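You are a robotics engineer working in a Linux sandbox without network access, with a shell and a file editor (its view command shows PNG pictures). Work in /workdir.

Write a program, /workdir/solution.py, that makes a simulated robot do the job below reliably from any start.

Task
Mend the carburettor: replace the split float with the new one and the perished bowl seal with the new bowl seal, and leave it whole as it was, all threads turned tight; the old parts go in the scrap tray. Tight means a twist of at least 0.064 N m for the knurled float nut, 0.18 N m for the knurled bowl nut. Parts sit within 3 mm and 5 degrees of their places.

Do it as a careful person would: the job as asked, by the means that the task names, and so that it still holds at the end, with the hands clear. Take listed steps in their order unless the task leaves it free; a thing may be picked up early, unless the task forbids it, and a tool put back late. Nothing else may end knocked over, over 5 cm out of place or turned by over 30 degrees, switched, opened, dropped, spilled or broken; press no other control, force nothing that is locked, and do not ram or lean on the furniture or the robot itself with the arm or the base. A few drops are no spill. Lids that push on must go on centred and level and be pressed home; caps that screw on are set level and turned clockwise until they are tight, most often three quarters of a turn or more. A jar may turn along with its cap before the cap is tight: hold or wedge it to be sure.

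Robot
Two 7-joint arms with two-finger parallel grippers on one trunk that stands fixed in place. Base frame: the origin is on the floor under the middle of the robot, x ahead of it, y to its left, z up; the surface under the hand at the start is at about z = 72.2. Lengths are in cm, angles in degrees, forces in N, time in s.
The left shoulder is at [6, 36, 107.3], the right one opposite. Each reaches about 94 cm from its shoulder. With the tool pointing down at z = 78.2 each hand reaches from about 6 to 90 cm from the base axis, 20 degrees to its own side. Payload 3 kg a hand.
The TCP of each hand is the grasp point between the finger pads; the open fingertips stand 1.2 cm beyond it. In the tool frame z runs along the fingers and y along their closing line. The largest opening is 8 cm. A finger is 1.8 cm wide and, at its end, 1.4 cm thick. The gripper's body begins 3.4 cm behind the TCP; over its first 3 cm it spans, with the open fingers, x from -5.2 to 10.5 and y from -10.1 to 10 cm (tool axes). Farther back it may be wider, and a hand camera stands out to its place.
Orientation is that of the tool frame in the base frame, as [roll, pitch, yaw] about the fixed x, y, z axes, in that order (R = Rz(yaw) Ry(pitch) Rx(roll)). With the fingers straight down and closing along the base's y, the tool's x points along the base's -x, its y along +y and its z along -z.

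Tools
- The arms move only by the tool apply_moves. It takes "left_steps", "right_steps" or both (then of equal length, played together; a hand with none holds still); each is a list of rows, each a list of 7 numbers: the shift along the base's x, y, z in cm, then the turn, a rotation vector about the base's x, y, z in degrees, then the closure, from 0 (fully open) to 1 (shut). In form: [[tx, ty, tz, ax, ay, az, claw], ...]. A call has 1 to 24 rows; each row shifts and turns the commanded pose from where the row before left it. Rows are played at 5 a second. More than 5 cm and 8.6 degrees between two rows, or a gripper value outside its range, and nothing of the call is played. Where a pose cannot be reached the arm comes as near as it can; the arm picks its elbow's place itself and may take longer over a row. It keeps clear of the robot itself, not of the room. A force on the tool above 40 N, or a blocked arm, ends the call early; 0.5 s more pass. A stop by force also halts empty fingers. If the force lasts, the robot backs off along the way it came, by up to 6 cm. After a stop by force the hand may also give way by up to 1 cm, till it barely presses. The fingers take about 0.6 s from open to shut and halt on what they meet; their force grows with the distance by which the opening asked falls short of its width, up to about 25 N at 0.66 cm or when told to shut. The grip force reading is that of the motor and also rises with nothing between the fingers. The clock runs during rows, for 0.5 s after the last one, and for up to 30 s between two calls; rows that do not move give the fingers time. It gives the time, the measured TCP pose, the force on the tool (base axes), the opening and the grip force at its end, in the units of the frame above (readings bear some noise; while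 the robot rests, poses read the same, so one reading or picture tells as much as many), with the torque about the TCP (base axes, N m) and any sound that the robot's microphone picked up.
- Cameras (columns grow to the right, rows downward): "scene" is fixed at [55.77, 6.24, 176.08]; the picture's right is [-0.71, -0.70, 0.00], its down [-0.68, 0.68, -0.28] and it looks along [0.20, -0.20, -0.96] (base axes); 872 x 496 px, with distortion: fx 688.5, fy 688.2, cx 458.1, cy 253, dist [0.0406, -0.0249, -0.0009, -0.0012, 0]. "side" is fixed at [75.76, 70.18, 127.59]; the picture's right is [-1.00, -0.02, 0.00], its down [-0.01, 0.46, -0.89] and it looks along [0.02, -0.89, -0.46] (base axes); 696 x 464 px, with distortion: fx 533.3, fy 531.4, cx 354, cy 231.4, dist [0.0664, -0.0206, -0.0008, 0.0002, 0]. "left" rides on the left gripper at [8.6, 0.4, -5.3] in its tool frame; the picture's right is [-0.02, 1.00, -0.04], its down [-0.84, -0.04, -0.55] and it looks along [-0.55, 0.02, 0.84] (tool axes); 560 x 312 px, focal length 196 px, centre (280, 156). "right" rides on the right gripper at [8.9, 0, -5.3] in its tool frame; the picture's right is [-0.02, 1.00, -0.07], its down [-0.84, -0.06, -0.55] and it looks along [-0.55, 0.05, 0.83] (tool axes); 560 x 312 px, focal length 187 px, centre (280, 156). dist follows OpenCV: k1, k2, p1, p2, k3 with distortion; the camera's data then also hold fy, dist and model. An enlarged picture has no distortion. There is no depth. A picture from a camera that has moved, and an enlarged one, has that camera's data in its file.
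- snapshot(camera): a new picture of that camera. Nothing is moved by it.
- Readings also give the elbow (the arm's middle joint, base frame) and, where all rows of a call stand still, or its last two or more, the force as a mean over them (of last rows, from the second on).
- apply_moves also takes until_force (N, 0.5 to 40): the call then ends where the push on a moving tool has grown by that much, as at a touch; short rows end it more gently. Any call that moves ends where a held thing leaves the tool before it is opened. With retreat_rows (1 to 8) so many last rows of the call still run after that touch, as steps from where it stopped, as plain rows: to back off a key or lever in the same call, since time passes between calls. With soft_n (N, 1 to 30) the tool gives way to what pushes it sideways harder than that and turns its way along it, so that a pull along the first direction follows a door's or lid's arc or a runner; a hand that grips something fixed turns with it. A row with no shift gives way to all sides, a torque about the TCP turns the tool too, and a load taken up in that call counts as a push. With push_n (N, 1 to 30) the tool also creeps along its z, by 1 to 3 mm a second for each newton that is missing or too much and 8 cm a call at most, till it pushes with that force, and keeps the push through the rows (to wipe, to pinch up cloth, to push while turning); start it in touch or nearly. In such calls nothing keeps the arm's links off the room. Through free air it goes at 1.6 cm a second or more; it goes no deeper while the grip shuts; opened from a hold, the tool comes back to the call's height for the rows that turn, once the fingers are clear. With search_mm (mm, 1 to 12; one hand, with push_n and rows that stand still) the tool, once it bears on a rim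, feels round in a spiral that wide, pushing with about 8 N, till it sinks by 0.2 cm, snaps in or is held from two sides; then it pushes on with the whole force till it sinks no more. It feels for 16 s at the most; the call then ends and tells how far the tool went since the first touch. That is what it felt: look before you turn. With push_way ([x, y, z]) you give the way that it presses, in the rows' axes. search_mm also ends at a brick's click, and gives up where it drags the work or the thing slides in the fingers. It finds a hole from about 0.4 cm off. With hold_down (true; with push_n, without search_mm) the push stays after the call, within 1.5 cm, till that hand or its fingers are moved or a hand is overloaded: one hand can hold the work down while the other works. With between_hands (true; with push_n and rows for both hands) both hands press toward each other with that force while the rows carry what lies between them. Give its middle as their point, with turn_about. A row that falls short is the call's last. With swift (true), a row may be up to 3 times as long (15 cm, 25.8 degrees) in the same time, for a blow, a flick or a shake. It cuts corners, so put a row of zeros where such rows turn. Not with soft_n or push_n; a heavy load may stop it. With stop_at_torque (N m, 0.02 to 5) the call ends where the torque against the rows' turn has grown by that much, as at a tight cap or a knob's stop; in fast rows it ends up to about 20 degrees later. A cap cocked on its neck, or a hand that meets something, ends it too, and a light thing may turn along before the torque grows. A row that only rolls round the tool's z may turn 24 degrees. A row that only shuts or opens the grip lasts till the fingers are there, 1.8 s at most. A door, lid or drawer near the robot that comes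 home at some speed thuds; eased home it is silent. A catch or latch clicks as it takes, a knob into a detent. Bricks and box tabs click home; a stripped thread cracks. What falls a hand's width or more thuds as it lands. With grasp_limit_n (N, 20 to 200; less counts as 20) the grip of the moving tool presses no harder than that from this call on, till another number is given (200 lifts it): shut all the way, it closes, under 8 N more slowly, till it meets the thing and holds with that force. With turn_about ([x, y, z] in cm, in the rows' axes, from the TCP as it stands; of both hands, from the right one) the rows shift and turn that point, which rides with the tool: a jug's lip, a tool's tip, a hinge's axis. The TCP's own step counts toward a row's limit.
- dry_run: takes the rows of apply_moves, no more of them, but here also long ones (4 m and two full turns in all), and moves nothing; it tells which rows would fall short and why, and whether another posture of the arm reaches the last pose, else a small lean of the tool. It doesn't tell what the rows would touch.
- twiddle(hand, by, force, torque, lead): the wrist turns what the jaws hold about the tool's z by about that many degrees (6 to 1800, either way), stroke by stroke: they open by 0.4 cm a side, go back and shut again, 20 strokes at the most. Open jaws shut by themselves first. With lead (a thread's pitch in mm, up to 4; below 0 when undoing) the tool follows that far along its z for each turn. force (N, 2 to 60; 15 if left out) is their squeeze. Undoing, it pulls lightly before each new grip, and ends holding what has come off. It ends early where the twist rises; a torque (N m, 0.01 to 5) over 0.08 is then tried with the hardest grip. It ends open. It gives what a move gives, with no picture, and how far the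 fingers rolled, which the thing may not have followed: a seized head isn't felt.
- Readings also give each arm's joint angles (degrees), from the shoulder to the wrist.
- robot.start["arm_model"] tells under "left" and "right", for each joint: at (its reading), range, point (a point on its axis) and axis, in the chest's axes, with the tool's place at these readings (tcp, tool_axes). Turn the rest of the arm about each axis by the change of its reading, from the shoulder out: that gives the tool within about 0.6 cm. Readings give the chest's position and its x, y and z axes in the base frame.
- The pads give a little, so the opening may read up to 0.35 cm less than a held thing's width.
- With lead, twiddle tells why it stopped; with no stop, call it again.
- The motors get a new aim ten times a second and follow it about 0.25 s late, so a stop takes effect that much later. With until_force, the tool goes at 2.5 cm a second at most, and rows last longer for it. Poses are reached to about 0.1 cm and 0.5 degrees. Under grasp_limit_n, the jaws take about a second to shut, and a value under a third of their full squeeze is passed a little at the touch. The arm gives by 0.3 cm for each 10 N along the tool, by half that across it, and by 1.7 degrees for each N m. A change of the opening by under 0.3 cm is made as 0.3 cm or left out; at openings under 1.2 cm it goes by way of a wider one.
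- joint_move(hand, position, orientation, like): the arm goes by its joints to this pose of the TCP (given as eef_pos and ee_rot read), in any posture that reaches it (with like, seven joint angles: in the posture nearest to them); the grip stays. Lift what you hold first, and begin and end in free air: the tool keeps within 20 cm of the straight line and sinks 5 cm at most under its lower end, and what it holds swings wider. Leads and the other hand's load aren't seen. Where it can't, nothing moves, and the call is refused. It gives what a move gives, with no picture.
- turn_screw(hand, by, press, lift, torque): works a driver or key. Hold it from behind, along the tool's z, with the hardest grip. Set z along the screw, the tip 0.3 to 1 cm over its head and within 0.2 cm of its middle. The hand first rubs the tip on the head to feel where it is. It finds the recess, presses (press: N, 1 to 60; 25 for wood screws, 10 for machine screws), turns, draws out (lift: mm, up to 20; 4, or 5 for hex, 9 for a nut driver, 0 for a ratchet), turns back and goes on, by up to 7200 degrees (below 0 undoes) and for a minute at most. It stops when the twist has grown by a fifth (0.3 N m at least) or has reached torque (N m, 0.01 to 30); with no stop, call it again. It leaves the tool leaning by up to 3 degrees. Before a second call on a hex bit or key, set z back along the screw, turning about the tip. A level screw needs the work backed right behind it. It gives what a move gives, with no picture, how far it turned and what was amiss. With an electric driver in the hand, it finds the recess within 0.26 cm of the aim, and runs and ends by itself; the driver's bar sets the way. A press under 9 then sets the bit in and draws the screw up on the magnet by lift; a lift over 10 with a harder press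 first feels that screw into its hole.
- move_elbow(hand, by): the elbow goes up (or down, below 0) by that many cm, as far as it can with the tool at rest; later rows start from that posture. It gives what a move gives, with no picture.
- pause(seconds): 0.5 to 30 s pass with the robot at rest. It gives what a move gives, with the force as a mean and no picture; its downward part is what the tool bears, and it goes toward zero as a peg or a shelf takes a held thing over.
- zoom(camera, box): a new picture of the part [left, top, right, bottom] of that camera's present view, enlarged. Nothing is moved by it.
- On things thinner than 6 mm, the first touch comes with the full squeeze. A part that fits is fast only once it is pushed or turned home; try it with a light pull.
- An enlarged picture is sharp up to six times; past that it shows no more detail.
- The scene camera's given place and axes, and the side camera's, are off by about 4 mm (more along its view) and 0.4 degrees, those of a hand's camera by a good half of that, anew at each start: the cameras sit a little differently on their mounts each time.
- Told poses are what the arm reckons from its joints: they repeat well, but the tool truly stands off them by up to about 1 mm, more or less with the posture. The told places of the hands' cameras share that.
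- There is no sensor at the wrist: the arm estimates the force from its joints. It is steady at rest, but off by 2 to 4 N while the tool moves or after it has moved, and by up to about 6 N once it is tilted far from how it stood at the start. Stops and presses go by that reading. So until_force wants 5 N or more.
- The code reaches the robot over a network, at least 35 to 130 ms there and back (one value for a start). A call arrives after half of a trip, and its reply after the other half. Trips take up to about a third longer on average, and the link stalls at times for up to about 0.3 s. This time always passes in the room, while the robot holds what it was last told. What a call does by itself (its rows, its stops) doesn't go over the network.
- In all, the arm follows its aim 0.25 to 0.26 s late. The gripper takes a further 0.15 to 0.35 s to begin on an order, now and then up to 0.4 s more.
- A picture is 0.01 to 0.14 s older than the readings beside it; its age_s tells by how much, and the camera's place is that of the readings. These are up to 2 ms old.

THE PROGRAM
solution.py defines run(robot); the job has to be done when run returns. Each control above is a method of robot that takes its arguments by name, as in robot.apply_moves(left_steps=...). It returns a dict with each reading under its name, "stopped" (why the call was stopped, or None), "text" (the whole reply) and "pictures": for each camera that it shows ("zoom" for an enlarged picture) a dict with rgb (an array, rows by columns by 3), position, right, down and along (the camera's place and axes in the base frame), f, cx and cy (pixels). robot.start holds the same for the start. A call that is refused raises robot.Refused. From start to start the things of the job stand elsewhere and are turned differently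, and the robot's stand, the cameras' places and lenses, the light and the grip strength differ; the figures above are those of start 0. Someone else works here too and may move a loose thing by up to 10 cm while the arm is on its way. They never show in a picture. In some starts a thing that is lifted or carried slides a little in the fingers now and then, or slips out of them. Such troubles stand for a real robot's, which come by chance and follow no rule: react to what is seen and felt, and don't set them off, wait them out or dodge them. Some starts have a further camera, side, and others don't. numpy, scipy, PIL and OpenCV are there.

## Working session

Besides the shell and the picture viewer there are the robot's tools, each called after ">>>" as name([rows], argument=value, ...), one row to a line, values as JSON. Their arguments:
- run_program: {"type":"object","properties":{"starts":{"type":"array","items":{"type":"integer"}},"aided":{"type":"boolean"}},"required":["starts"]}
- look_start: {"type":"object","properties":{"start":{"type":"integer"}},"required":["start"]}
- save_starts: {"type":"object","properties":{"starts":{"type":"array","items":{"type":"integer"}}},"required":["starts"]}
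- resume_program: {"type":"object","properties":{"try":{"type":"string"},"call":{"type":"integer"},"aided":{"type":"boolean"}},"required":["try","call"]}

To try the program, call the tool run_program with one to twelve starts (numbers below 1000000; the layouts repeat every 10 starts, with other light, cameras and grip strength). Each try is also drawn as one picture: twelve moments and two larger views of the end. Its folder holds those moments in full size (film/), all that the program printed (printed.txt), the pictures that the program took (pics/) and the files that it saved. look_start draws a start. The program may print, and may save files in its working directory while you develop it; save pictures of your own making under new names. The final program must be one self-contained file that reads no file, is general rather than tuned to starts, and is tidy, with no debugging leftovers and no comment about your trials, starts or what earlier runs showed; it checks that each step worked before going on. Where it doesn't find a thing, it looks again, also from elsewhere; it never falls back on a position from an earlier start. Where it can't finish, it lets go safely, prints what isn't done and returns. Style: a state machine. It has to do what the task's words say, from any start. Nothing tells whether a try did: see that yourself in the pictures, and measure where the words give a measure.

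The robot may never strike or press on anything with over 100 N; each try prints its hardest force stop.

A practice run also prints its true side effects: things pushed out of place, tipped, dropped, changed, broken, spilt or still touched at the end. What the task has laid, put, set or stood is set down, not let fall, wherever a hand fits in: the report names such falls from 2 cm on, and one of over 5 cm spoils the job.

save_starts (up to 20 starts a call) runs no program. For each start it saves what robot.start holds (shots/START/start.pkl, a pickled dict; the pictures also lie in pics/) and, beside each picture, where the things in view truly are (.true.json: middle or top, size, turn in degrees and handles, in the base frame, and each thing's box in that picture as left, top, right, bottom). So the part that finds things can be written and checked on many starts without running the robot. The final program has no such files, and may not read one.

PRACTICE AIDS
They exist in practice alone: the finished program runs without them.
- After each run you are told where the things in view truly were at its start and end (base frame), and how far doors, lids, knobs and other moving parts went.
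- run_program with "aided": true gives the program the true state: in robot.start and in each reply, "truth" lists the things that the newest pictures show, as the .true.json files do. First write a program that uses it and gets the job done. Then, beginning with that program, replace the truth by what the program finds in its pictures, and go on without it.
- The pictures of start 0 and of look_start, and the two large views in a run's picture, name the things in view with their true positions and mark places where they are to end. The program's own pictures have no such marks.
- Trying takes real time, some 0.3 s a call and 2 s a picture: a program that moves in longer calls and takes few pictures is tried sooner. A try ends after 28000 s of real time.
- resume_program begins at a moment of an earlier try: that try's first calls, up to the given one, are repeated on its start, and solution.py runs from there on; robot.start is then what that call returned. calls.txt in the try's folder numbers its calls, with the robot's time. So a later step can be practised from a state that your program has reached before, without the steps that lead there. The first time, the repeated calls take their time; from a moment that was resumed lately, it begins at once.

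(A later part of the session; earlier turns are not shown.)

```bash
            hand.swivel(point(self.axis, self.seat_height(nut) + min(stroke, 7) * lead), start)
            self.grip_nut(nut, 0.5 * (nut.place == "carburettor"))
            hand.roll(-hand.STROKE, lead)
            if not self.is_on_thread():
                return
            self.grip_nut(nut, 0.5)
            hand.grip(opening)
        raise Trouble(f"the {nut.name} does not come off")

    def grip_nut(self, nut, trust=0.0):
        """Shuts the fingers on a fast nut. That draws the hand onto the axis along their closing line."""
        hand = self.worker
        if abs((hand.grip() if hand.opening else hand.width) - nut.grip_width) > 0.6:
            nut.place, nut.at = "lost", self.axis
            raise Trouble(f"the fingers shut to {hand.width} cm instead of on the {nut.name}")
        across = direction(hand.yaw + 90)
        self.axis = self.axis + trust * across * ((hand.pos[:2] - self.axis) @ across)

    def draw_off(self):
        """Lifts the held part clear of the stud."""
        hand = self.holder
        clear = point(hand.pos, self.stud_top + 0.7 - hand.rot.apply(self.bulk)[:, 2].min())
        if hand.pos[2] < clear[2] - 0.2 and hand.feel(clear, force=30, step=0.45):
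            raise Trouble(f"the {self.held.name} is stuck")

    def remove(self, part):
        if part.pitch:
            self.unscrew(part)
        else:
            self.straddle(part, self.worker.yaw_for(self.axis, 0))
        part.upside_down, part.heading = False, None
        self.hold(self.worker, part)
        self.draw_off()

    def take_off(self, part):
        """Takes a part off the carburettor; one that is to go back on is set aside."""
        self.locate(part)
        if part.place in ("carburettor", "stud"):
            self.remove(part)
            if part is not self.old_float:
                self.put_aside()

    def lower_onto_stud(self, part, twist, z):
        """Fetches a part and lowers it on the axis till it rests; gives how far over z the TCP then is."""
        hand = self.worker
        if part.place == "stud":
            self.remove(part)
            self.put_aside()
        self.fetch(hand, part, twist, exactly=True)
        angles = (hand.yaw_for(self.axis, twist), 0, 0)
        self.carry(self.axis, angles)
        if part is self.bowl:
            hand.lower(self.axis, hand.pos[2] - part.height + 0.5, step=0.5)
        hand.move(point(self.axis, hand.pos[2]), angles, within=0.06)
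        hand.lower(self.axis, z, 0.9)
        for _ in range(2):
            if hand.pos[2] > z + 0.35:
                hand.feel_round()
                hand.lower(hand.pos, z, 0.9)
        return hand.pos[2] - z

    def slip_on(self, part):
        """Lowers a part over the stud onto its seat."""
        self.locate(part)
        if part.place == "stud" and self.is_home(part):
            return
        if self.lower_onto_stud(part, 0, self.seat_height(part)) > 1:
            raise Trouble(f"the {part.name} does not go over the stud")
        if part is self.bowl:
            self.worker.feel(self.worker.pos - 1.5 * UP, force=12, step=0.12)
        self.release("stud")
        if not self.is_home(part):
            raise Trouble(f"the {part.name} is not on its seat")

    def start_nut(self, nut):
        """Sets a nut on its thread and turns it, lightly pressed, till it holds."""
        hand = self.worker
        self.locate(nut)
        twist = np.mean(hand.TWISTS) + hand.sign * hand.STROKE / 2
        if self.lower_onto_stud(nut, twist, self.seat_height(nut) + THREAD_TURNS * nut.pitch) > 0.5:
            raise Trouble(f"the {nut.name} does not sit on its thread")
        hand.roll(hand.STROKE, push_n=5)
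        if not self.is_on_thread():
            raise Trouble(f"the {nut.name} did not take its thread")
        self.release("stud")

    def screw_down(self, nut, least_torque):
        """Runs a started nut down and tightens it till the wrist feels more than the least torque."""
        hand, z = self.worker, self.seat_height(nut)
        start = hand.stroke_yaws(self.axis)[1]
        lead = nut.pitch * hand.STROKE / 360
        for stroke in range(1, 7):
            hand.swivel(point(self.axis, z + THREAD_TURNS * nut.pitch - stroke * lead), start)
            self.grip_nut(nut)
            hand.roll(hand.STROKE, -lead)
            hand.grip(nut.grip_width + 1.2)
        for by, spare in ((900, 0.03), (900, 0.02), (360, 0.01), (360, 0.003)):
            hand.swivel(point(self.axis, z + nut.pitch), start - 60)
            if hand.tighten(by, nut.pitch, least_torque + spare):
                hand.swivel(point(self.axis, z), hand.yaw)
                hand.tighten(60, nut.pitch, least_torque + 0.05)
                if self.is_home(nut):
                    return
                break
        raise Trouble(f"the {nut.name} did not come tight on its seat")

    # ---- the seals

    def beside_stud(self, tilt):
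        """Angles that bring the fingers down to the seal, the palm beside the stud, the tips clear of the pipes."""
        hand = self.worker
        yaw = self.front - 50 * hand.sign
        return hand.yaw_for(self.axis, hand.twist_for(self.axis, yaw, 100)), tilt, 0

    def grip_across(self, seal, middle, angles):
        """Grips a seal that lies round the stud from outside, and gives where its middle is in the tool frame."""
        hand = self.worker
        tcp = middle - attitude(*angles).apply([-0.15, 0, -0.15])
        self.hover(hand, tcp, angles, 2 * seal.radius + 0.7)
        hand.move(tcp + 7 * UP, within=0.15)
        if hand.lower(tcp, tcp[2], step=0.3) and hand.pos[2] > tcp[2] + 0.8:
            raise Trouble(f"the fingers met something on their way to the {seal.name}")
        self.hold(hand, seal, 2 * seal.radius - 0.1)
        hand.least_width = 0.55 * seal.radius
        self.bulk = hand.rot.inv().apply(middle - hand.pos + circle(seal.radius))
        return self.bulk.mean(0) * (1, 0, 1)

    def pull_seal(self):
        """Lifts the perished seal off, gripped across, and sets it aside.

        Clear of the stud it squashes and would sink out of the pads, so it is stood on edge on the spigot for that.
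        """
        hand, seal = self.worker, self.old_seal
        self.locate(seal)
        if seal.place == "stud":
            self.press_seal(seal)
        if seal.place != "carburettor":
            return
        middle = point(self.axis, self.table + seal.seat + seal.height / 2)
        in_hand = self.grip_across(seal, middle, self.beside_stud(-40))
        yaw = hand.yaw_for(self.axis, 70)

        def pose(aside, tilt):
            spot = point(self.axis - aside * direction(yaw), self.table + SPIGOT_TOP * self.size + seal.radius + 0.6)
            return spot - attitude(yaw, tilt).apply(in_hand), (yaw, tilt, 0)

        if hand.feel(point(hand.pos, pose(0, -40)[0][2]), force=30, step=0.3):
            raise Trouble("the perished seal is stuck")
        hand.move(*pose(0.25, 37.5))
        for aside in (1.15, 1.6, 2.1):
            hand.move(*pose(aside, 44.5))
            if hand.grip() < 1.3 * seal.radius:
                break
        self.put_aside(self.nearest_hand(self.tray.middle))

    def lay_seal(self):
        """Takes the new seal by its wall and lays it on the spigot, the hand leaning away from the stud."""
        hand, seal = self.worker, self.new_seal
        self.locate(seal)
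        if seal.place == "stud":
            return
        self.fetch(hand, seal, 90 * hand.sign)
        angles = (hand.yaw_for(self.axis, 90 * hand.sign), 0, -13)
        offset = -attitude(*angles).apply([0, -np.mean(seal.rims) + 0.06, TIP - seal.height / 2])
        tcp = point(self.axis, self.table + SPIGOT_TOP * self.size + 0.6) + offset
        self.carry(tcp, angles)
        hand.lower(tcp, tcp[2] + 1.0, step=0.5)
        hand.move(point(tcp, hand.pos[2]), angles, within=0.06)
        hand.lower(tcp, tcp[2])
        if hand.pos[2] > tcp[2] + 0.9:
            raise Trouble("the new seal does not go over the stud")
        self.release("stud", opening=0.95)
        hand.move(point(tcp, hand.pos[2] + 5), step=0.6)

    def ring_on_stud(self, seal):
        """How surely a seal lies or hangs round the stud, and where its middle is."""
        height = seal.top + 0.3
        found = [match_hanging(view, seal, point(self.axis, self.table + height))
                 for view in self.opposite_views(height, 5)]
        return np.mean([score for score, _ in found]), np.mean([xy for _, xy in found], 0)

    def level_seal(self, seal):
        """Grips a seal that hangs askew across its level diameter, and brings it down on the spigot again."""
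        hand = self.worker
        xy = self.ring_on_stud(seal)[1]
        angles = home = self.beside_stud(-44)
        if distance(xy, self.axis) > 0.35:
            twist = hand.twist_for(xy, bearing(xy - self.axis), 0)
            angles = (hand.yaw_for(xy, np.clip((twist - 45) % 180 + 45, 80, 186)), -44, 0)
        seat = point(self.axis, self.table + seal.top + 0.25)
        tcp = seat - attitude(*home).apply(self.grip_across(seal, point(xy, seat[2]), angles))
        hand.feel(point(hand.pos, tcp[2] + 3), force=15, step=0.4)
        hand.move(tcp + 3 * UP, home, within=0.08)
        hand.feel(tcp, force=14)
        self.release("stud", opening=2 * seal.radius + 0.7)

    def press_seal(self, seal):
        """Presses a seal home with a fingertip on either side of the spigot, once it is seen to lie level on it."""
        hand, angles = self.worker, self.beside_stud(-35)
        top = point(self.axis, self.table + seal.top)
        tcp = top - attitude(*angles).apply([-0.7, 0, TIP - 0.05])
        self.hover(hand, tcp, angles, 2 * seal.rims[1] + 0.25)
        seen_axis = self.axis + turned(hand.sight_error, hand.yaw)
        plan, scores = match_flat(self.look_closer(hand.side, top, 4.5), seal, seen_axis, top[2] - 0.15, 0.55, 0.1)
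        if plan.best(scores)[0] > 0.5:
            hand.move(tcp + 7 * UP, within=0.15)
            hand.lower(tcp, tcp[2] + 1.3, step=0.4)
            hand.move(point(tcp, hand.pos[2]), within=0.06)
            hand.feel(tcp - 1.6 * UP, force=29, step=0.13)
            if abs(hand.pos[2] - tcp[2]) < 0.3:
                seal.place = "carburettor"
                self.rise(hand)
                return
        self.level_seal(seal)
        raise Trouble(f"the {seal.name} lay askew")

    # ---- the scrap

    def scrap(self, part):
        """Sets an old part down in its half of the scrap tray, and sees that it is in there."""
        self.locate(part)
        if part.place == "tray":
            return
        hand = self.nearest_hand(self.tray.middle)
        spot, angles = self.tray_spot(hand, part)
        self.fetch(hand, part, 170)
        spot = self.set_down(spot, angles, TRAY_FLOOR)
        self.release("lost", spot)
        self.rise(hand)
        tray = match_tray(self.look(hand.side), spot, self.table, 25)
        if tray is None or distance(tray.middle, self.tray.middle) > 2:
            self.park(hand)
            self.tray = match_tray(self.look("scene"), self.axis, self.table, 60) or tray or self.tray
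            self.hover(hand, spot, angles)
        part.floor = TRAY_FLOOR
        self.spot_part(hand, part)
        if part.place != "tray":
            raise Trouble(f"the {part.name} is not seen in the tray")

    def tray_spot(self, hand, part):
        middle, (length, width) = self.tray.middle, self.tray.sides
        twist = (hand.twist_for(middle, self.tray.along + 90, 0) - 80) % 180 + 80
        yaw = hand.yaw_for(middle, twist)
        spot = middle + turned((max(width / 2 - part.radius - 2.5, 0), length * (-0.2 if part.is_ring else 0.19)), yaw)
        yaw = hand.yaw_for(middle, np.clip(twist, 140, 185))
        for tilt in self.TILTS:
            if hand.spare_reach(point(spot + part.grip_offset(yaw), self.table + 2), (yaw, tilt, 0)) > 0:
                return spot, (yaw, tilt, 0)
        raise Trouble("the scrap tray is out of reach")

    # ---- after a trouble

    def recover(self):
        """Frees the hands. A part that has slipped out counts as lost; one that is still held is set aside."""
        if self.held:
            try:
                self.holder.grip()
            except Trouble:
                self.release("lost", self.holder.pos[:2])
        for hand in self.hands:
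            if hand is not self.holder and hand.pos[2] < self.cruise - 0.5:
                if not hand.opening and hand.width > 0.2:
                    hand.grip(hand.width + 0.9)
                hand.feel(hand.pos + 3 * UP, force=20, step=0.4)
                self.rise(hand)
        if self.held:
            if distance(self.holder.pos, self.axis) < 4:
                self.draw_off()
            self.put_aside()

    def let_go(self):
        """Leaves the bench as safely as it can."""
        for step in (self.recover, lambda: self.held and self.release("lost"), self.park_all):
            try:
                step()
            except (Trouble, self.robot.Refused) as trouble:
                print(f"While letting go: {trouble}")


E
cat > src/g_main.py <<'E'
# ---------------------------------------------------------------- the state machine

TRIES = 7


def states(job):
    """The states in their order: the name, the step, and how many states to go back after a trouble."""
    return [("find the things", job.survey, 0),
            ("measure the carburettor", job.measure, 1),
            ("find the new parts", job.find_new_parts, 0),
            ("take off the bowl nut", lambda: job.take_off(job.bowl_nut), 0),
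            ("take off the fibre washer", lambda: job.take_off(job.washer), 0),
            ("take off the bowl", lambda: job.take_off(job.bowl), 0),
            ("take off the float nut", lambda: job.take_off(job.float_nut), 0),
            ("take off the split float", lambda: job.take_off(job.old_float), 0),
            ("scrap the split float", lambda: job.scrap(job.old_float), 1),
            ("take off the perished seal", job.pull_seal, 0),
            ("scrap the perished seal", lambda: job.scrap(job.old_seal), 1),
            ("lay on the new seal", job.lay_seal, 0),
            ("press the new seal home", lambda: job.press_seal(job.new_seal), 1),
            ("fit the new float", lambda: job.slip_on(job.new_float), 0),
            ("start the float nut", lambda: job.start_nut(job.float_nut), 0),
            ("tighten the float nut", lambda: job.screw_down(job.float_nut, 0.064), 1),
            ("fit the bowl", lambda: job.slip_on(job.bowl), 0),
            ("fit the fibre washer", lambda: job.slip_on(job.washer), 0),
            ("start the bowl nut", lambda: job.start_nut(job.bowl_nut), 0),
            ("tighten the bowl nut", lambda: job.screw_down(job.bowl_nut, 0.18), 1),
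            ("take the hands away", job.park_all, 0)]


def run(robot):
    job = Repair(robot)
    machine = states(job)
    state, recovering, troubles = 0, False, Counter()
    while state < len(machine):
        name, step, back = machine[state]
        try:
            if recovering:
                job.recover()
                state, recovering = state - back, False
            else:
                step()
                state += 1
        except (Trouble, robot.Refused) as trouble:
            print(f"Trouble in '{name}': {trouble}")
            recovering = True
            troubles[name] += 1
            if troubles[name] >= TRIES:
                job.let_go()
                print("Not done:", ", ".join(name for name, _, _ in machine[state:]))
                return
    print("The carburettor is mended, and the old parts are in the scrap tray.")
E
python3 - <<'E'
s=open('/workdir/src/z_dev.py').read()
s=s.replace("Bench.spot_part","Handling.spot_part")
s=s.replace("'held', 'holder', 'room')","'held', 'holder', 'room', 'lookouts', 'tray')")
s=s.replace("    d['_room'] =","    d['_tray'] = None if job.tray is None else dict(job.tray.__dict__)\n    d['_room'] =")
s=s.replace("    room = d.pop('_room')","    t = d.pop('_tray'); job.tray = t and Rectangle(**t)\n    room = d.pop('_room')")
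s=s.replace("log('   SPOT', part.name, r, None if part.at is None else _r(part.at),","log('   SPOT', part.name, round(r, 2), part.place, None if part.at is None else _r(part.at), 'floor', round(part.floor, 1), 'U' * int(part.upside_down), part.heading,")
s=s.replace("def best(self, scores):\n    r = _best(self, scores); log('      best', round(r[0], 2), _r(r[1])); return r","def best(self, scores):\n    r = _best(self, scores)\n    if 0 < r[0] < 2: log('      best', round(r[0], 2), _r(r[1]), inspect.stack(0)[1].function)\n    return r")
s=s.replace("log('!!!!! TROUBLE', name, e); print('T', job.robot.n, name, ':', e); raise","log('!!!!! TROUBLE', name, e); print(job.robot.n, end=' '); raise")
s=s.replace("('play', 'travel', 'call'","('play', 'follow', 'call'")
s=s.replace("            rep = getattr(s._r, name)(**kw); s.n += 1\n","            rep = inject(s, name, kw) if 'inject' in globals() else None\n            rep = rep or getattr(s._r, name)(**kw); s.n += 1\n")
s+='''_home, _onto = Repair.is_home, Repair.lower_onto_stud
def _h(self, part):
    rise = self.rise
    def r(h):
        if distance(h.pos, self.axis) < 0.5: log('   HOME', part.name, round(h.pos[2] - TIP - self.table - part.top, 2))
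        rise(h)
    self.rise = r
    try: return _home(self, part)
    finally: del self.rise
def _o(self, part, *a):
    r = _onto(self, part, *a); log('   ONTO', part.name, round(r, 2)); return r
Repair.is_home, Repair.lower_onto_stud = _h, _o
'''
open('/workdir/src/z_dev.py','w').write(s)
E
python3 build.py && python3 -m pyflakes solution.py 2>&1 | head; wc -l src/*.py | tail -1
```

```text
python3.13: No module named pyflakes
 1523 total
```

```bash
cd /workdir && ls && wc -l src/*.py && cat src/a_head.py src/b_vision.py
```

```text
an1.py
an2.py
build.py
e1.py
e10.py
e11.py
e12.py
e13.py
e14.py
e15.py
e16.py
e17.py
e18.py
e19.py
e2.py
e3.py
e4.py
e5.py
e6.py
e7.py
e8.py
e9.py
lg.sh
lib.py
lv.py
mont.py
pics
rect.py
runs
shots
solution.py
src
src_v1
st.sh
start0
t_scene.py
tv.py
tv2.py
tv3.py
tv4.py
v
x1.py
x2.py
x3.py
  142 src/a_head.py
  195 src/b_vision.py
  162 src/c_hand.py
  105 src/d_bench.py
  310 src/e_handling.py
  443 src/f_repair.py
   52 src/g_main.py
  114 src/z_dev.py
 1523 total
"""Mend the carburettor: strip it, scrap the split float and the perished seal, and build it up with the new ones.

The cameras find the things; the carburettor's axis, its size and all heights are then taken by touch.
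Lengths are in cm, angles in degrees, forces in N and torques in N m.
"""
from collections import Counter
from dataclasses import dataclass
from itertools import cycle, product

import cv2
import numpy as np
from scipy.spatial.transform import Rotation

UP = np.array([0.0, 0.0, 1.0])

# The gripper, from its TCP.
TIP = 1.22
PALM = 3.4
FULL_OPENING = 8.0

# The carburettor at its nominal size; heights are over the table.
ROUGH_TABLE = 72.2
ROUGH_SIZE = 1.05
SIZES = (0.93, 0.99, 1.05, 1.11, 1.17)
SPIGOT_TOP = 7.15
STUD_TOP = 11.85
PLATE_TOP = 0.5
PLATE_SCREWS = np.array([[3.36, 4.79], [-3.36, 4.79], [-3.36, -4.79], [3.36, -4.79]])
PLATE_SIDES = np.array([8.4, 11.2])
THREAD_TURNS = 7.0

TRAY_FLOOR = 0.4
TRAY_RIM = 2.3


@dataclass(eq=False)
class Part:
    """A round part, and what is known of how it lies.

    seat is the height of its underside when it is fitted. rims are the radii seen on its top, under_rims those on
    its underside if that looks different. place is carburettor, hand, table, tray, lost, or stud if it has fallen
    onto that. floor is the height of what it lies on, heading the bearing of its axis while it lies on its side.
    """
    name: str
    colour: str
    radius: float
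    height: float
    seat: float
    rims: tuple
    under_rims: tuple = ()
    pitch: float = 0.0
    place: str = "carburettor"
    at: np.ndarray = None
    floor: float = 0.0
    upside_down: bool = False
    heading: float = None

    def resize(self, factor):
        self.radius *= factor
        self.height *= factor
        self.seat *= factor
        self.pitch *= factor
        self.rims = tuple(rim * factor for rim in self.rims)
        self.under_rims = tuple(rim * factor for rim in self.under_rims)

    @property
    def top(self):
        return self.seat + self.height

    @property
    def lying_top(self):
        return self.floor + (self.height if self.heading is None else 2 * self.radius)

    @property
    def is_upright(self):
        return self.heading is None and not self.upside_down

    @property
    def is_thin(self):
        return self.height < 0.7

    @property
    def is_ring(self):
        return self.height < 0.2 * self.radius

    @property
    def grip_width(self):
        return self.rims[0] - self.rims[1] if self.is_ring else 2 * self.radius - 0.1

    def grip_offset(self, yaw):
        """Where the TCP stands from the part's middle: a ring is taken by its wall."""
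        return direction(yaw + 90) * (np.mean(self.rims) if self.is_ring else 0.0)


@dataclass
class Rectangle:
    """A level rectangle whose first side has the bearing along."""
    middle: np.ndarray
    along: float
    sides: np.ndarray

    def holds(self, xy, margin=0.0):
        return np.all(np.abs(turned(xy - self.middle, -self.along)) < self.sides / 2 - margin)

    def border(self):
        ticks = np.linspace(-0.5, 0.5, 13)
        points = [*product(ticks, (-0.5, 0.5)), *product((-0.5, 0.5), ticks)]
        return self.middle + turned(points * self.sides, self.along)


class Trouble(Exception):
    """A step did not work."""


def point(xy, z):
    return np.array([xy[0], xy[1], z], float)


def direction(angle):
    return np.array([np.cos(np.radians(angle)), np.sin(np.radians(angle))])


def bearing(vector):
    return np.degrees(np.arctan2(vector[1], vector[0]))


def turned(vectors, angle):
    """Level vectors, turned about the vertical."""
    return np.asarray(vectors, float) @ np.array([direction(angle), direction(angle + 90)])


def distance(a, b):
    """Level distance between points."""
    return np.linalg.norm(np.asarray(a)[..., :2] - np.asarray(b)[..., :2], axis=-1)


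def circle(radius, heading=0.0, slope=0.0, count=48):
    """Points on a circle round the origin that slopes down toward the heading."""
    level = np.column_stack([*radius * direction(np.arange(count) * 360 / count), np.zeros(count)])
    return Rotation.from_euler("ZY", [heading, slope], degrees=True).apply(level)


# ---------------------------------------------------------------- seeing

class View:
    """A picture with its camera's data."""

    def __init__(self, picture):
        self.rgb = np.asarray(picture["rgb"], np.float32)
        self.origin = np.array(picture["position"], float)
        self.axes = np.array([picture["right"], picture["down"], picture["along"]], float)
        self.focal = np.array([picture["f"], picture.get("fy", picture["f"])], float)
        self.centre = np.array([picture["cx"], picture["cy"]], float)
        self.dist = np.zeros(5) if picture.get("dist") is None else picture["dist"]
        self.size = np.array(self.rgb.shape[1::-1])
        log = np.log(self.rgb[::4, ::4] + 12)
        hues = (log - log[..., 1:2]).reshape(-1, 3)
        self.cast = np.median(hues[hues[:, 0] <= max(0.35, np.quantile(hues[:, 0], 0.05))], 0).clip(-0.35, 0.35)

    def project(self, points):
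        local = (np.asarray(points, float) - self.origin) @ self.axes.T
        depth = np.maximum(local[..., 2], 0.1)
        x, y = local[..., 0] / depth, local[..., 1] / depth
        k1, k2, p1, p2, k3 = self.dist
        r2 = np.minimum(x * x + y * y, 1.5)
        gain = 1 + r2 * (k1 + r2 * (k2 + r2 * k3))
        bent = [x * gain + 2 * p1 * x * y + p2 * (r2 + 2 * x * x), y * gain + p1 * (r2 + 2 * y * y) + 2 * p2 * x * y]
        return np.stack(bent, -1) * self.focal + self.centre

    def pixels_per_cm(self, spot):
        return self.focal[0] / max((spot - self.origin) @ self.axes[2], 1.0)

    def box_around(self, spot, half):
        """The part of the picture, in its own proportions, that shows so many cm above and below a spot."""
        span = self.size * np.clip(2 * half * self.pixels_per_cm(spot) / self.size[1], 1 / 6, 1)
        corner = np.clip(self.project(spot) - span / 2, 0, self.size - span)
        return [int(value) for value in (*corner, *(corner + span))]


class Plan:
    """A view redrawn as a square map of a level plane."""

    def __init__(self, view, middle, half, step):
        self.step, self.middle, self.origin = step, middle, view.origin
        ticks = np.arange(-round(half / step), round(half / step) + 1) * step
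        self.xy = np.stack(np.meshgrid(middle[0] + ticks, middle[1] + ticks), -1)
        pixels = view.project(np.dstack([self.xy, np.full(self.xy.shape[:2], middle[2])])) - 0.5
        self.seen = np.all((pixels >= 0) & (pixels <= view.size - 1), -1)
        smooth = cv2.GaussianBlur(view.rgb, (0, 0), max(0.5, 0.4 * step * view.pixels_per_cm(middle)))
        rgb = cv2.remap(smooth, pixels.astype(np.float32), None, cv2.INTER_LINEAR, borderMode=cv2.BORDER_REPLICATE)
        self.log = np.log(rgb + 12)
        self.red, self.blue = (self.log[..., i] - self.log[..., 1] - view.cast[i] for i in (0, 2))
        self.light = self.log.mean(-1)
        gx, gy = (cv2.Sobel(self.log, cv2.CV_32F, dx, 1 - dx, scale=1 / 8) for dx in (1, 0))
        xx, yy, xy = (gx * gx).mean(-1), (gy * gy).mean(-1), (gx * gy).mean(-1)
        self.edge = np.sqrt(xx + yy)
        weight = 1 / (xx + yy + max(0.02, 2.5 * np.median(self.edge)) ** 2)
        self.grain = ((xx - yy) * weight, 2 * xy * weight)

    def tint(self, colour):
        """How surely, from 0 to 1, each cell has that colour."""
        margin = {"green": lambda: np.minimum(-self.red - 0.12, 0.05 - self.blue),
                  "red": lambda: np.minimum(self.red - 0.12, self.red + 0.9 * self.blue),
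                  "brass": lambda: np.minimum(self.red - self.blue - 0.09, 0.05 - self.blue - 0.5 * abs(self.red)),
                  "grey": lambda: 0.27 - np.hypot(self.red, self.blue)}[colour]()
        return np.clip(margin / 0.12, 0, 1).astype(np.float32) * self.seen

    def shadow(self, points):
        """Where points off the plane appear on the plan."""
        rays = points - self.origin
        return (self.origin + rays * (self.middle - self.origin)[2] / rays[:, 2:])[:, :2]

    def _polar(self, radius):
        count = int(radius / self.step) + 3
        x, y = np.meshgrid(*[np.arange(-count, count + 1) * self.step] * 2)
        return np.hypot(x, y), np.arctan2(y, x)

    def circles(self, radius):
        """How well, up to 1, a circle of that radius round each cell follows edges."""
        r, angle = self._polar(radius)
        return self._edges(r - radius, angle)

    def outlines(self, points):
        """How well, up to 1, the outline of a convex body follows edges. Its points are given from each cell."""
        flat = self.shadow(self.middle + points) - self.middle[:2]
        normals = np.arange(0, 360, 5.0)
        r, angle = self._polar(np.abs(flat).max())
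        outside = r[..., None] * np.cos(angle[..., None] - np.radians(normals)) - (flat @ direction(normals)).max(0)
        return self._edges(outside.max(-1), np.radians(normals[outside.argmax(-1)]))

    def _edges(self, gap, normal):
        band = np.exp(-0.5 * (gap / (0.6 * self.step)) ** 2)
        kernels = (band * wave(2 * normal) / band.sum() for wave in (np.cos, np.sin))
        return sum(cv2.filter2D(grain * self.seen, -1, kernel, borderType=cv2.BORDER_CONSTANT)
                   for grain, kernel in zip(self.grain, kernels))

    def mean_around(self, values, inner, outer):
        r, _ = self._polar(outer)
        band = ((r >= inner) & (r <= outer)).astype(np.float32)
        return cv2.filter2D(values, -1, band / band.sum())

    def at(self, values, xy):
        cell = np.clip(np.round((xy - self.xy[0, 0]) / self.step).astype(int), 0, len(self.xy) - 1)
        return values[cell[..., 1], cell[..., 0]]

    def best(self, scores):
        cell = np.unravel_index(np.argmax(scores), scores.shape)
        return float(scores[cell]), self.xy[cell].copy()

    def peaks(self, scores, count):
        for _ in range(count):
            score, xy = self.best(scores)
            yield score, xy
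            scores = scores * (distance(self.xy, xy) > 4)


def colour_likeness(plan, part, inner, outer):
    """A weight up to 1 for the part's colour round each cell. A shiny nut shows its colour only near its edges."""
    spread = 1 + 2 * round(0.25 / plan.step) * bool(part.pitch)
    tint = cv2.dilate(plan.tint(part.colour), np.ones((spread, spread)))
    return 0.35 + np.clip(plan.mean_around(tint, inner, outer), 0, 0.65)


def match_flat(view, part, around, floor, half, step, size=1.0):
    """A plan of the surroundings, and how much each of its cells looks like the middle of the part, on either face."""
    plan = Plan(view, point(around, floor + part.height * size), half + part.radius * size, step)
    scores = [np.average([plan.circles(rim * size) for rim in rims], 0, np.sqrt(rims))
              * colour_likeness(plan, part, rims[1] * size, rims[0] * size)
              for rims in (part.rims, part.under_rims) if rims]
    return plan, np.max(scores, 0) * (distance(plan.xy, around) <= half)


def shows_underside(plan, part, xy):
    """Whether a cap-shaped part shows its dark hollow."""
    outer, inner = part.under_rims
    r = distance(plan.xy, xy)
    return np.median(plan.light[r < 0.9 * inner]) < np.median(plan.light[(r > inner) & (r < outer)]) - 0.3


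def match_on_side(view, part, around, floor, half, step):
    """A plan of the surroundings, how much each cell looks like the part on its side, and with which heading."""
    plan = Plan(view, point(around, floor + part.radius), half + 1.5 * part.radius, step)
    headings = np.arange(0, 180, 10)
    scores = np.array([plan.outlines(np.vstack([circle(part.radius, heading, 90) + point(direction(heading) * end, 0)
                                                for end in (-part.height / 2, part.height / 2)]))
                       for heading in headings])
    likeness = colour_likeness(plan, part, 0, part.height / 2) * (distance(plan.xy, around) <= half)
    return plan, scores.max(0) * likeness, headings[scores.argmax(0)]


def match_hanging(view, ring, seat):
    """The score and the middle of a ring that lies round the stud, at whatever slope."""
    plan = Plan(view, seat, ring.radius + 2.5, 0.1)
    poses = [(0, 0)] + [(heading, slope) for heading in range(0, 360, 20) for slope in (12, 24, 34, 42, 50)]
    scores = np.max([np.mean([plan.outlines(circle(rim, *pose)) for rim in ring.rims], 0) for pose in poses], 0)
    return plan.best(scores * (distance(plan.xy, seat) < 2))


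def match_carburettor(view, bowl, nut, around, half, step, sizes):
    """A plan of the surroundings, and how much each of its cells looks like a grey bowl under a brass nut."""
    lower, upper = (Plan(view, point(around, ROUGH_TABLE + z * ROUGH_SIZE), half + 4, step)
                    for z in (bowl.top - 0.2, nut.top - 0.4))
    shape = np.max([lower.circles(bowl.rims[0] * size) + upper.circles(nut.rims[0] * size) for size in sizes], 0) / 2
    brass = upper.mean_around(upper.tint("brass"), 0.6 * nut.radius, 1.2 * nut.radius)
    wanted = within_reach(lower.xy, 83) & (distance(lower.xy, around) <= half)
    return lower, shape * np.clip(brass / 0.3, 0, 1) * wanted


def match_plate(view, axis, table, size):
    """The score and the bearing of the carburettor's front, the side toward the robot, from its plate's screws."""
    plan = Plan(view, point(axis, table + PLATE_TOP * size), 9 * size, 0.1)
    spots = plan.mean_around(plan.light, 0, 0.3 * size) - plan.mean_around(plan.light, 0.5 * size, 0.8 * size)
    spots = cv2.GaussianBlur(cv2.dilate(np.clip(spots, 0, 0.5), np.ones((5, 5))), (0, 0), 1.5)
    shifts = np.stack(np.meshgrid(*[np.arange(-1.2, 1.3, 0.2)] * 2), -1).reshape(-1, 1, 2)
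    return max((2 * plan.at(spots, axis + shifts + turned(PLATE_SCREWS * size, angle)).mean(1).max(), angle)
               for angle in np.arange(90, 270, 2.0))


def match_tray(view, around, table, half):
    """The rectangle of the red tray, its long side first, or None."""
    plan = Plan(view, point(around, table + 2), half, 0.25)
    mask = cv2.morphologyEx((plan.tint("red") > 0.9).astype(np.uint8), cv2.MORPH_OPEN, np.ones((3, 3)))
    outlines = cv2.findContours(mask, cv2.RETR_EXTERNAL, cv2.CHAIN_APPROX_SIMPLE)[0]
    for outline in sorted(outlines, key=cv2.contourArea, reverse=True):
        middle, sides, angle = cv2.minAreaRect(outline)
        length, width = max(sides) * plan.step, min(sides) * plan.step
        middle = plan.xy[0, 0] + np.array(middle) * plan.step
        filled = cv2.contourArea(outline) > 0.6 * sides[0] * sides[1]
        if 13 < length < 23 and 8 < width < 16 and filled and within_reach(middle, 97):
            return Rectangle(middle, angle + 90 * (sides[0] < sides[1]), np.array([length, width]))
    return None


def within_reach(xy, limit):
    return np.minimum(distance(xy, (6, 36)), distance(xy, (6, -36))) <= limit
```

```bash
cd /workdir && cat src/c_hand.py src/d_bench.py
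```

```text
# ---------------------------------------------------------------- moving

FINGERS_DOWN = Rotation.from_matrix(np.diag([-1.0, 1.0, -1.0]))


def attitude(yaw, tilt=0.0, lean=0.0):
    """The tool's turn. Its camera looks toward yaw; a tilt below 0 raises the camera, a lean raises one finger."""
    return Rotation.from_euler("ZYX", [yaw, -tilt, lean], degrees=True) * FINGERS_DOWN


def hand_shape(opening):
    """Points on the gripper's fingers, rails, camera and wrist, in the tool frame."""
    inner, outer = opening / 2, opening / 2 + 1.4
    boxes = [((-0.9, 0.9), (-outer, -inner, inner, outer), (TIP, -1)),
             ((-3.4, 0, 3.4), np.linspace(-10, 10, 9), (-PALM, -6.4)),
             (np.linspace(-5.2, 10.5, 7), (-3, 0, 3), (-PALM, -6.4))]
    wrist = [circle(6, count=8) - back * UP for back in (10, 14, 18, 22)]
    return np.vstack([list(product(*box)) for box in boxes] + wrist)


class Hand:
    """One arm with its gripper. Its twist is its yaw against the arm's own bearing, which the last joint limits."""

    TWISTS = (-100, 192)
    STROKE = 288

    def __init__(self, robot, side):
        self.robot, self.side = robot, side
        self.sign = 1 if side == "right" else -1
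        self.shoulder = np.array([6.0, -36.0 * self.sign, 107.3])
        self.sight_error = np.zeros(2)
        self.parked = False
        self.least_width = 0.0
        self.read(robot.start)
        self.aim = self.pos.copy()
        self.opening = self.width

    def read(self, reply):
        self.pos = np.array(reply[self.side + "_eef_pos"], float)
        self.rot = Rotation.from_euler("xyz", reply[self.side + "_ee_rot"], degrees=True)
        self.force = np.array(reply[self.side + "_ft_force"], float)
        self.width = reply[self.side + "_width"]
        self.stopped = reply.get("stopped") or ""
        joints = reply[self.side + "_joint angles"]
        rough = self.yaw_for(self.pos, -joints[6] - joints[4] * np.cos(np.radians(joints[5])))
        yaw, pitch, lean = (self.rot * FINGERS_DOWN.inv()).as_euler("ZYX", degrees=True)
        self.angles = np.array([yaw + 360 * round((rough - yaw) / 360), -pitch, lean])

    @property
    def yaw(self):
        return self.angles[0]

    @property
    def twist(self):
        return self.sign * (self.yaw - self.yaw_for(self.pos, 0))

    def yaw_for(self, xy, twist):
        return bearing(xy[:2] - self.shoulder[:2]) + self.sign * twist

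    def twist_for(self, xy, yaw, near):
        return (self.sign * (yaw - self.yaw_for(xy, 0)) - near + 180) % 360 + near - 180

    def spare_reach(self, spots, angles=(0, 0, 0)):
        """How much farther than to these points the arm would stretch with ease."""
        along = attitude(*angles).apply(UP)
        outward = (spots - self.shoulder) * (1, 1, 0)
        outward = outward - np.multiply.outer(outward @ along, along)
        wrist = spots - 20.7 * along - 8.8 * outward / np.linalg.norm(outward, axis=-1, keepdims=True)
        return 70.3 - np.linalg.norm(wrist - self.shoulder, axis=-1)

    def play(self, rows, **options):
        """Plays rows of shift and turn; true if the hand met something. Its opening tells whether a part is lost."""
        claw = 1 - np.clip(self.opening / FULL_OPENING, 0, 1)
        rows = np.array([[*row, claw] for row in rows], float)
        self.parked = False
        for first in range(0, len(rows), 24):
            chunk = rows[first:first + 24]
            self.read(self.robot.apply_moves(**{self.side + "_steps": chunk.tolist()}, **options))
            self.aim = self.aim + chunk[:, :3].sum(0)
            if self.stopped or "push_n" in options:
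                self.aim = self.pos.copy()
            elif np.linalg.norm(self.aim - self.pos) < 0.2:
                self.aim = (self.aim + self.pos) / 2
            if self.least_width and self.width < self.least_width:
                raise Trouble("the part slipped out of the fingers")
            if self.stopped:
                return "left the tool" not in self.stopped
        return False

    def follow(self, poses, step, **options):
        """Goes through poses, each a point and angles, in even rows."""
        poses = np.vstack([np.r_[self.aim, self.angles], poses])
        legs = np.diff(poses, axis=0)
        lengths = np.maximum(np.linalg.norm(legs[:, :3], axis=1) / step, np.abs(legs[:, 3:]).sum(1) / 8)
        marks = np.r_[0, np.cumsum(lengths + 1e-6)]
        ticks = np.linspace(0, marks[-1], int(marks[-1]) + 2)
        poses = np.column_stack([np.interp(ticks, marks, column) for column in poses.T])
        turns = [(attitude(*after[3:]) * attitude(*before[3:]).inv()).as_rotvec(degrees=True)
                 for before, after in zip(poses, poses[1:])]
        return self.play(np.hstack([np.diff(poses[:, :3], axis=0), turns]), **options)

    def move(self, goal, angles=None, opening=None, step=3.0, within=0.4):
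        """Goes through free air to a pose, and corrects till it is that near."""
        angles = self.angles if angles is None else angles
        self.opening = self.opening if opening is None else opening
        for _ in range(4):
            if self.follow(np.r_[goal, angles], step):
                raise Trouble(f"the {self.side} hand was stopped: {self.stopped}")
            miss = np.linalg.norm(self.pos - goal)
            if miss <= within and np.abs(self.angles - angles).max() < 2:
                return
            if miss > 0.2:
                self.aim = self.pos.copy()
        if miss > 0.4 or np.abs(self.angles - angles).max() > 2:
            raise Trouble(f"the {self.side} hand does not reach {np.round(goal, 1)}")

    def feel(self, goal, force=5.0, step=0.15):
        """Goes toward a point till it touches something; true if it did."""
        return self.follow(np.r_[goal, self.angles], step, until_force=force)

    def lower(self, xy, z, beyond=0.0, step=0.15):
        """Feels its way down to z and so far beyond; true if it touched. A touch above z has to repeat to count."""
        last = np.inf
        while self.feel(point(xy, z - beyond), step=step):
            if self.pos[2] < z + 0.15 or last - self.pos[2] < 0.1:
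                return True
            last, step = self.pos[2], min(step, 0.15)
        return False

    def feel_round(self):
        """Feels for the way down in a small spiral."""
        self.play([[0] * 6] * 2, push_n=8, search_mm=3)

    def grip(self, opening=0.0):
        self.opening = opening
        self.play([[0] * 6])
        return self.width

    def roll(self, clockwise, rise=0.0, **options):
        """Turns the upright tool about its own axis."""
        count = int(np.ceil(abs(clockwise) / 24))
        if self.play([[0, 0, rise / count, 0, 0, -clockwise / count]] * count, **options):
            raise Trouble(f"the {self.side} hand was stopped: {self.stopped}")

    def swivel(self, goal, yaw, within=0.1):
        """Turns the upright tool to a yaw, the quick way, and settles on a point."""
        if abs(self.yaw - yaw) > 16:
            self.roll(self.yaw - yaw)
        self.move(goal, (yaw, 0, 0), within=within)

    def stroke_yaws(self, xy):
        """The least and the greatest yaw of a full stroke of the wrist."""
        middle = self.yaw_for(xy, np.mean(self.TWISTS))
        return middle - self.STROKE / 2, middle + self.STROKE / 2

    def tighten(self, by, pitch, torque):
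        """Turns a nut on by at most so many degrees; true if the twist rose to the torque."""
        self.read(self.robot.twiddle(hand=self.side, by=by, force=60, lead=10 * pitch, torque=torque))
        self.aim, self.opening = self.pos.copy(), self.width
        return "rose to the torque" in self.stopped


# ---------------------------------------------------------------- the bench: what lies where, and where there is room

class Bench:
    TILTS = (0, -8, -14, -20, -26, -32, -38, 10, 20)
    TIPPING = (23, -45)

    def __init__(self, robot):
        self.robot = robot
        self.hands = [Hand(robot, "left"), Hand(robot, "right")]
        self.bowl_nut = Part("bowl nut", "brass", 1.18, 1.5, 10.88, (1.15, 0.85), (1.12, 0.35), pitch=0.1)
        self.washer = Part("fibre washer", "red", 0.82, 0.4, 10.45, (0.82, 0.4))
        self.bowl = Part("float bowl", "grey", 2.54, 3.9, 6.55, (2.35, 0.32), (2.54, 2.15))
        self.float_nut = Part("float nut", "brass", 0.93, 1.0, 8.8, (0.9, 0.5), pitch=0.14)
        self.old_float = Part("split float", "brass", 1.93, 1.5, 7.17, (1.93, 0.55))
        self.old_seal = Part("perished bowl seal", "grey", 2.66, 0.38, 6.2, (2.66, 2.22))
        self.new_float = Part("new float", "grey", 1.93, 1.5, 7.17, (1.93, 0.55), place="lost")
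        self.new_seal = Part("new bowl seal", "green", 2.66, 0.38, 6.2, (2.66, 2.22), place="lost")
        self.parts = [self.bowl_nut, self.washer, self.bowl, self.float_nut,
                      self.old_float, self.old_seal, self.new_float, self.new_seal]
        self.worker = self.axis = self.front = self.tray = self.room = None
        self.table, self.size = ROUGH_TABLE, 1.0
        self.height = self.bowl_nut.top * max(SIZES) + 1.5
        self.held = self.holder = self.bulk = None

    @property
    def plate(self):
        return Rectangle(self.axis, self.front, PLATE_SIDES * self.size)

    @property
    def stud_top(self):
        return self.table + STUD_TOP * self.size

    @property
    def cruise(self):
        """The height at which an empty hand clears everything."""
        return self.table + self.height + 4.5

    def nearest_hand(self, xy):
        return min(self.hands, key=lambda hand: distance(xy, hand.shoulder))

    def lying_about(self, but):
        return [part for part in self.parts if part is not but and part.place in ("table", "tray")]

    def hang(self, part):
        """How far under the TCP the underside of a held part is, gripped so that the palm clears the stud."""
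        under_palm = STUD_TOP * self.size + 0.25 - PALM - part.seat
        return TIP if part.is_thin else max(TIP + 0.15, TIP + part.height - 1.9, under_palm)

    def obstacles(self, but):
        """Upright cylinders round all things but one part, as rows of x, y, radius and height."""
        body = self.size * np.array([(5.2, 5.8), (2.7, SPIGOT_TOP), (0.5, STUD_TOP)])
        return np.array([(*self.axis, *cylinder) for cylinder in body]
                        + [(*self.axis, part.radius, part.top) for part in self.parts if part.place == "carburettor"]
                        + [(*part.at, part.radius, part.lying_top) for part in self.lying_about(but)]
                        + [(*xy, 0.5, TRAY_RIM) for xy in self.tray.border()]
                        + [(*xy, 0.4, PLATE_TOP) for xy in self.plate.border()])

    def clearance(self, hand, part, xy, angles):
        """The least gap between the open hand, down at a part, and the other things; minus infinity out of reach."""
        tcp = point(xy + part.grip_offset(angles[0]), part.floor + self.hang(part))
        if hand.spare_reach(tcp + self.table * UP, angles) < 0:
            return -np.inf
        things = self.obstacles(part)
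        points = (tcp + attitude(*angles).apply(hand_shape(part.grip_width + 2)))[:, None]
        level = (points[..., 2] < things[:, 3] + 0.3) & (things[:, 3] > part.floor + 0.1)
        return np.min(distance(points, things) - things[:, 2], where=level, initial=10)

    def stance(self, hand, part, xy, wanted=0, tilts=TILTS, crosswise=False):
        """The gap left and the angles, near a wanted twist, with which the hand best takes or leaves a part there."""
        twists = range(-90, 181, 10)
        if part.heading is not None:
            twists = [hand.twist_for(xy, part.heading + turn, 45) for turn in range(0, 360, 90)]
        choices = []
        for twist, tilt in product(twists, tilts):
            if (-10 if crosswise else -60 if tilt else -95) <= twist <= 185:
                yaw = hand.yaw_for(xy, twist)
                gap = min(self.clearance(hand, part, xy, (yaw - hand.sign * turn, tilt, 0))
                          for turn in (0, 45, 90)[:1 + 2 * crosswise])
                effort = 0.15 * abs(tilt) + 2 * (tilt > 0) + 0.003 * abs(twist - (175 if tilt < 0 else wanted))
                choices.append((8 * min(gap, 0.6) + min(gap, 4) / 3 - effort, gap, (yaw, tilt, 0)))
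        return max(choices)[1:]

    def tipping_yaw(self, hand, part, xy, heading):
        """The yaw with which the hand has the room to tip a part over there, or None."""
        yaw = hand.yaw_for(xy, 90)
        turn = 0 if heading is None else (heading - yaw + 90) % 180 - 90
        room = min(self.clearance(hand, part, xy, (yaw + turn, tilt, 0)) for tilt in (0, *self.TIPPING))
        return yaw + turn if room > 1.5 and abs(turn) < 45 else None

    def free_spots(self, part, *hands):
        """Clear spots on the table that the hands reach, the best first: in from its edge, with a free way to them."""
        plan, gap = self.room
        xy = plan.xy
        far = distance(xy, self.axis)
        gap = np.min([gap, far - 11 * self.size, distance(xy, self.tray.middle) - self.tray.sides[0] / 2], 0)
        for other in self.lying_about(part):
            gap = np.minimum(gap, distance(xy, other.at) - (7 if self.bowl in (part, other) else other.radius + 1))
        toward_edge = (xy - self.axis) @ direction(self.front)
        scores = 10 + np.minimum(gap, 7) - 0.04 * far - 0.12 * np.maximum(toward_edge - 4, 0)
        for hand in hands:
            spare = hand.spare_reach(np.dstack([xy, np.full(far.shape, self.table + TIP)]))
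            scores = (scores - 0.1 * np.maximum(5 - spare, 0)) * (spare > 1)
        return [spot for score, spot in plan.peaks(scores * (gap > 3.5) * (toward_edge < 14), 40) if score > 0]
```

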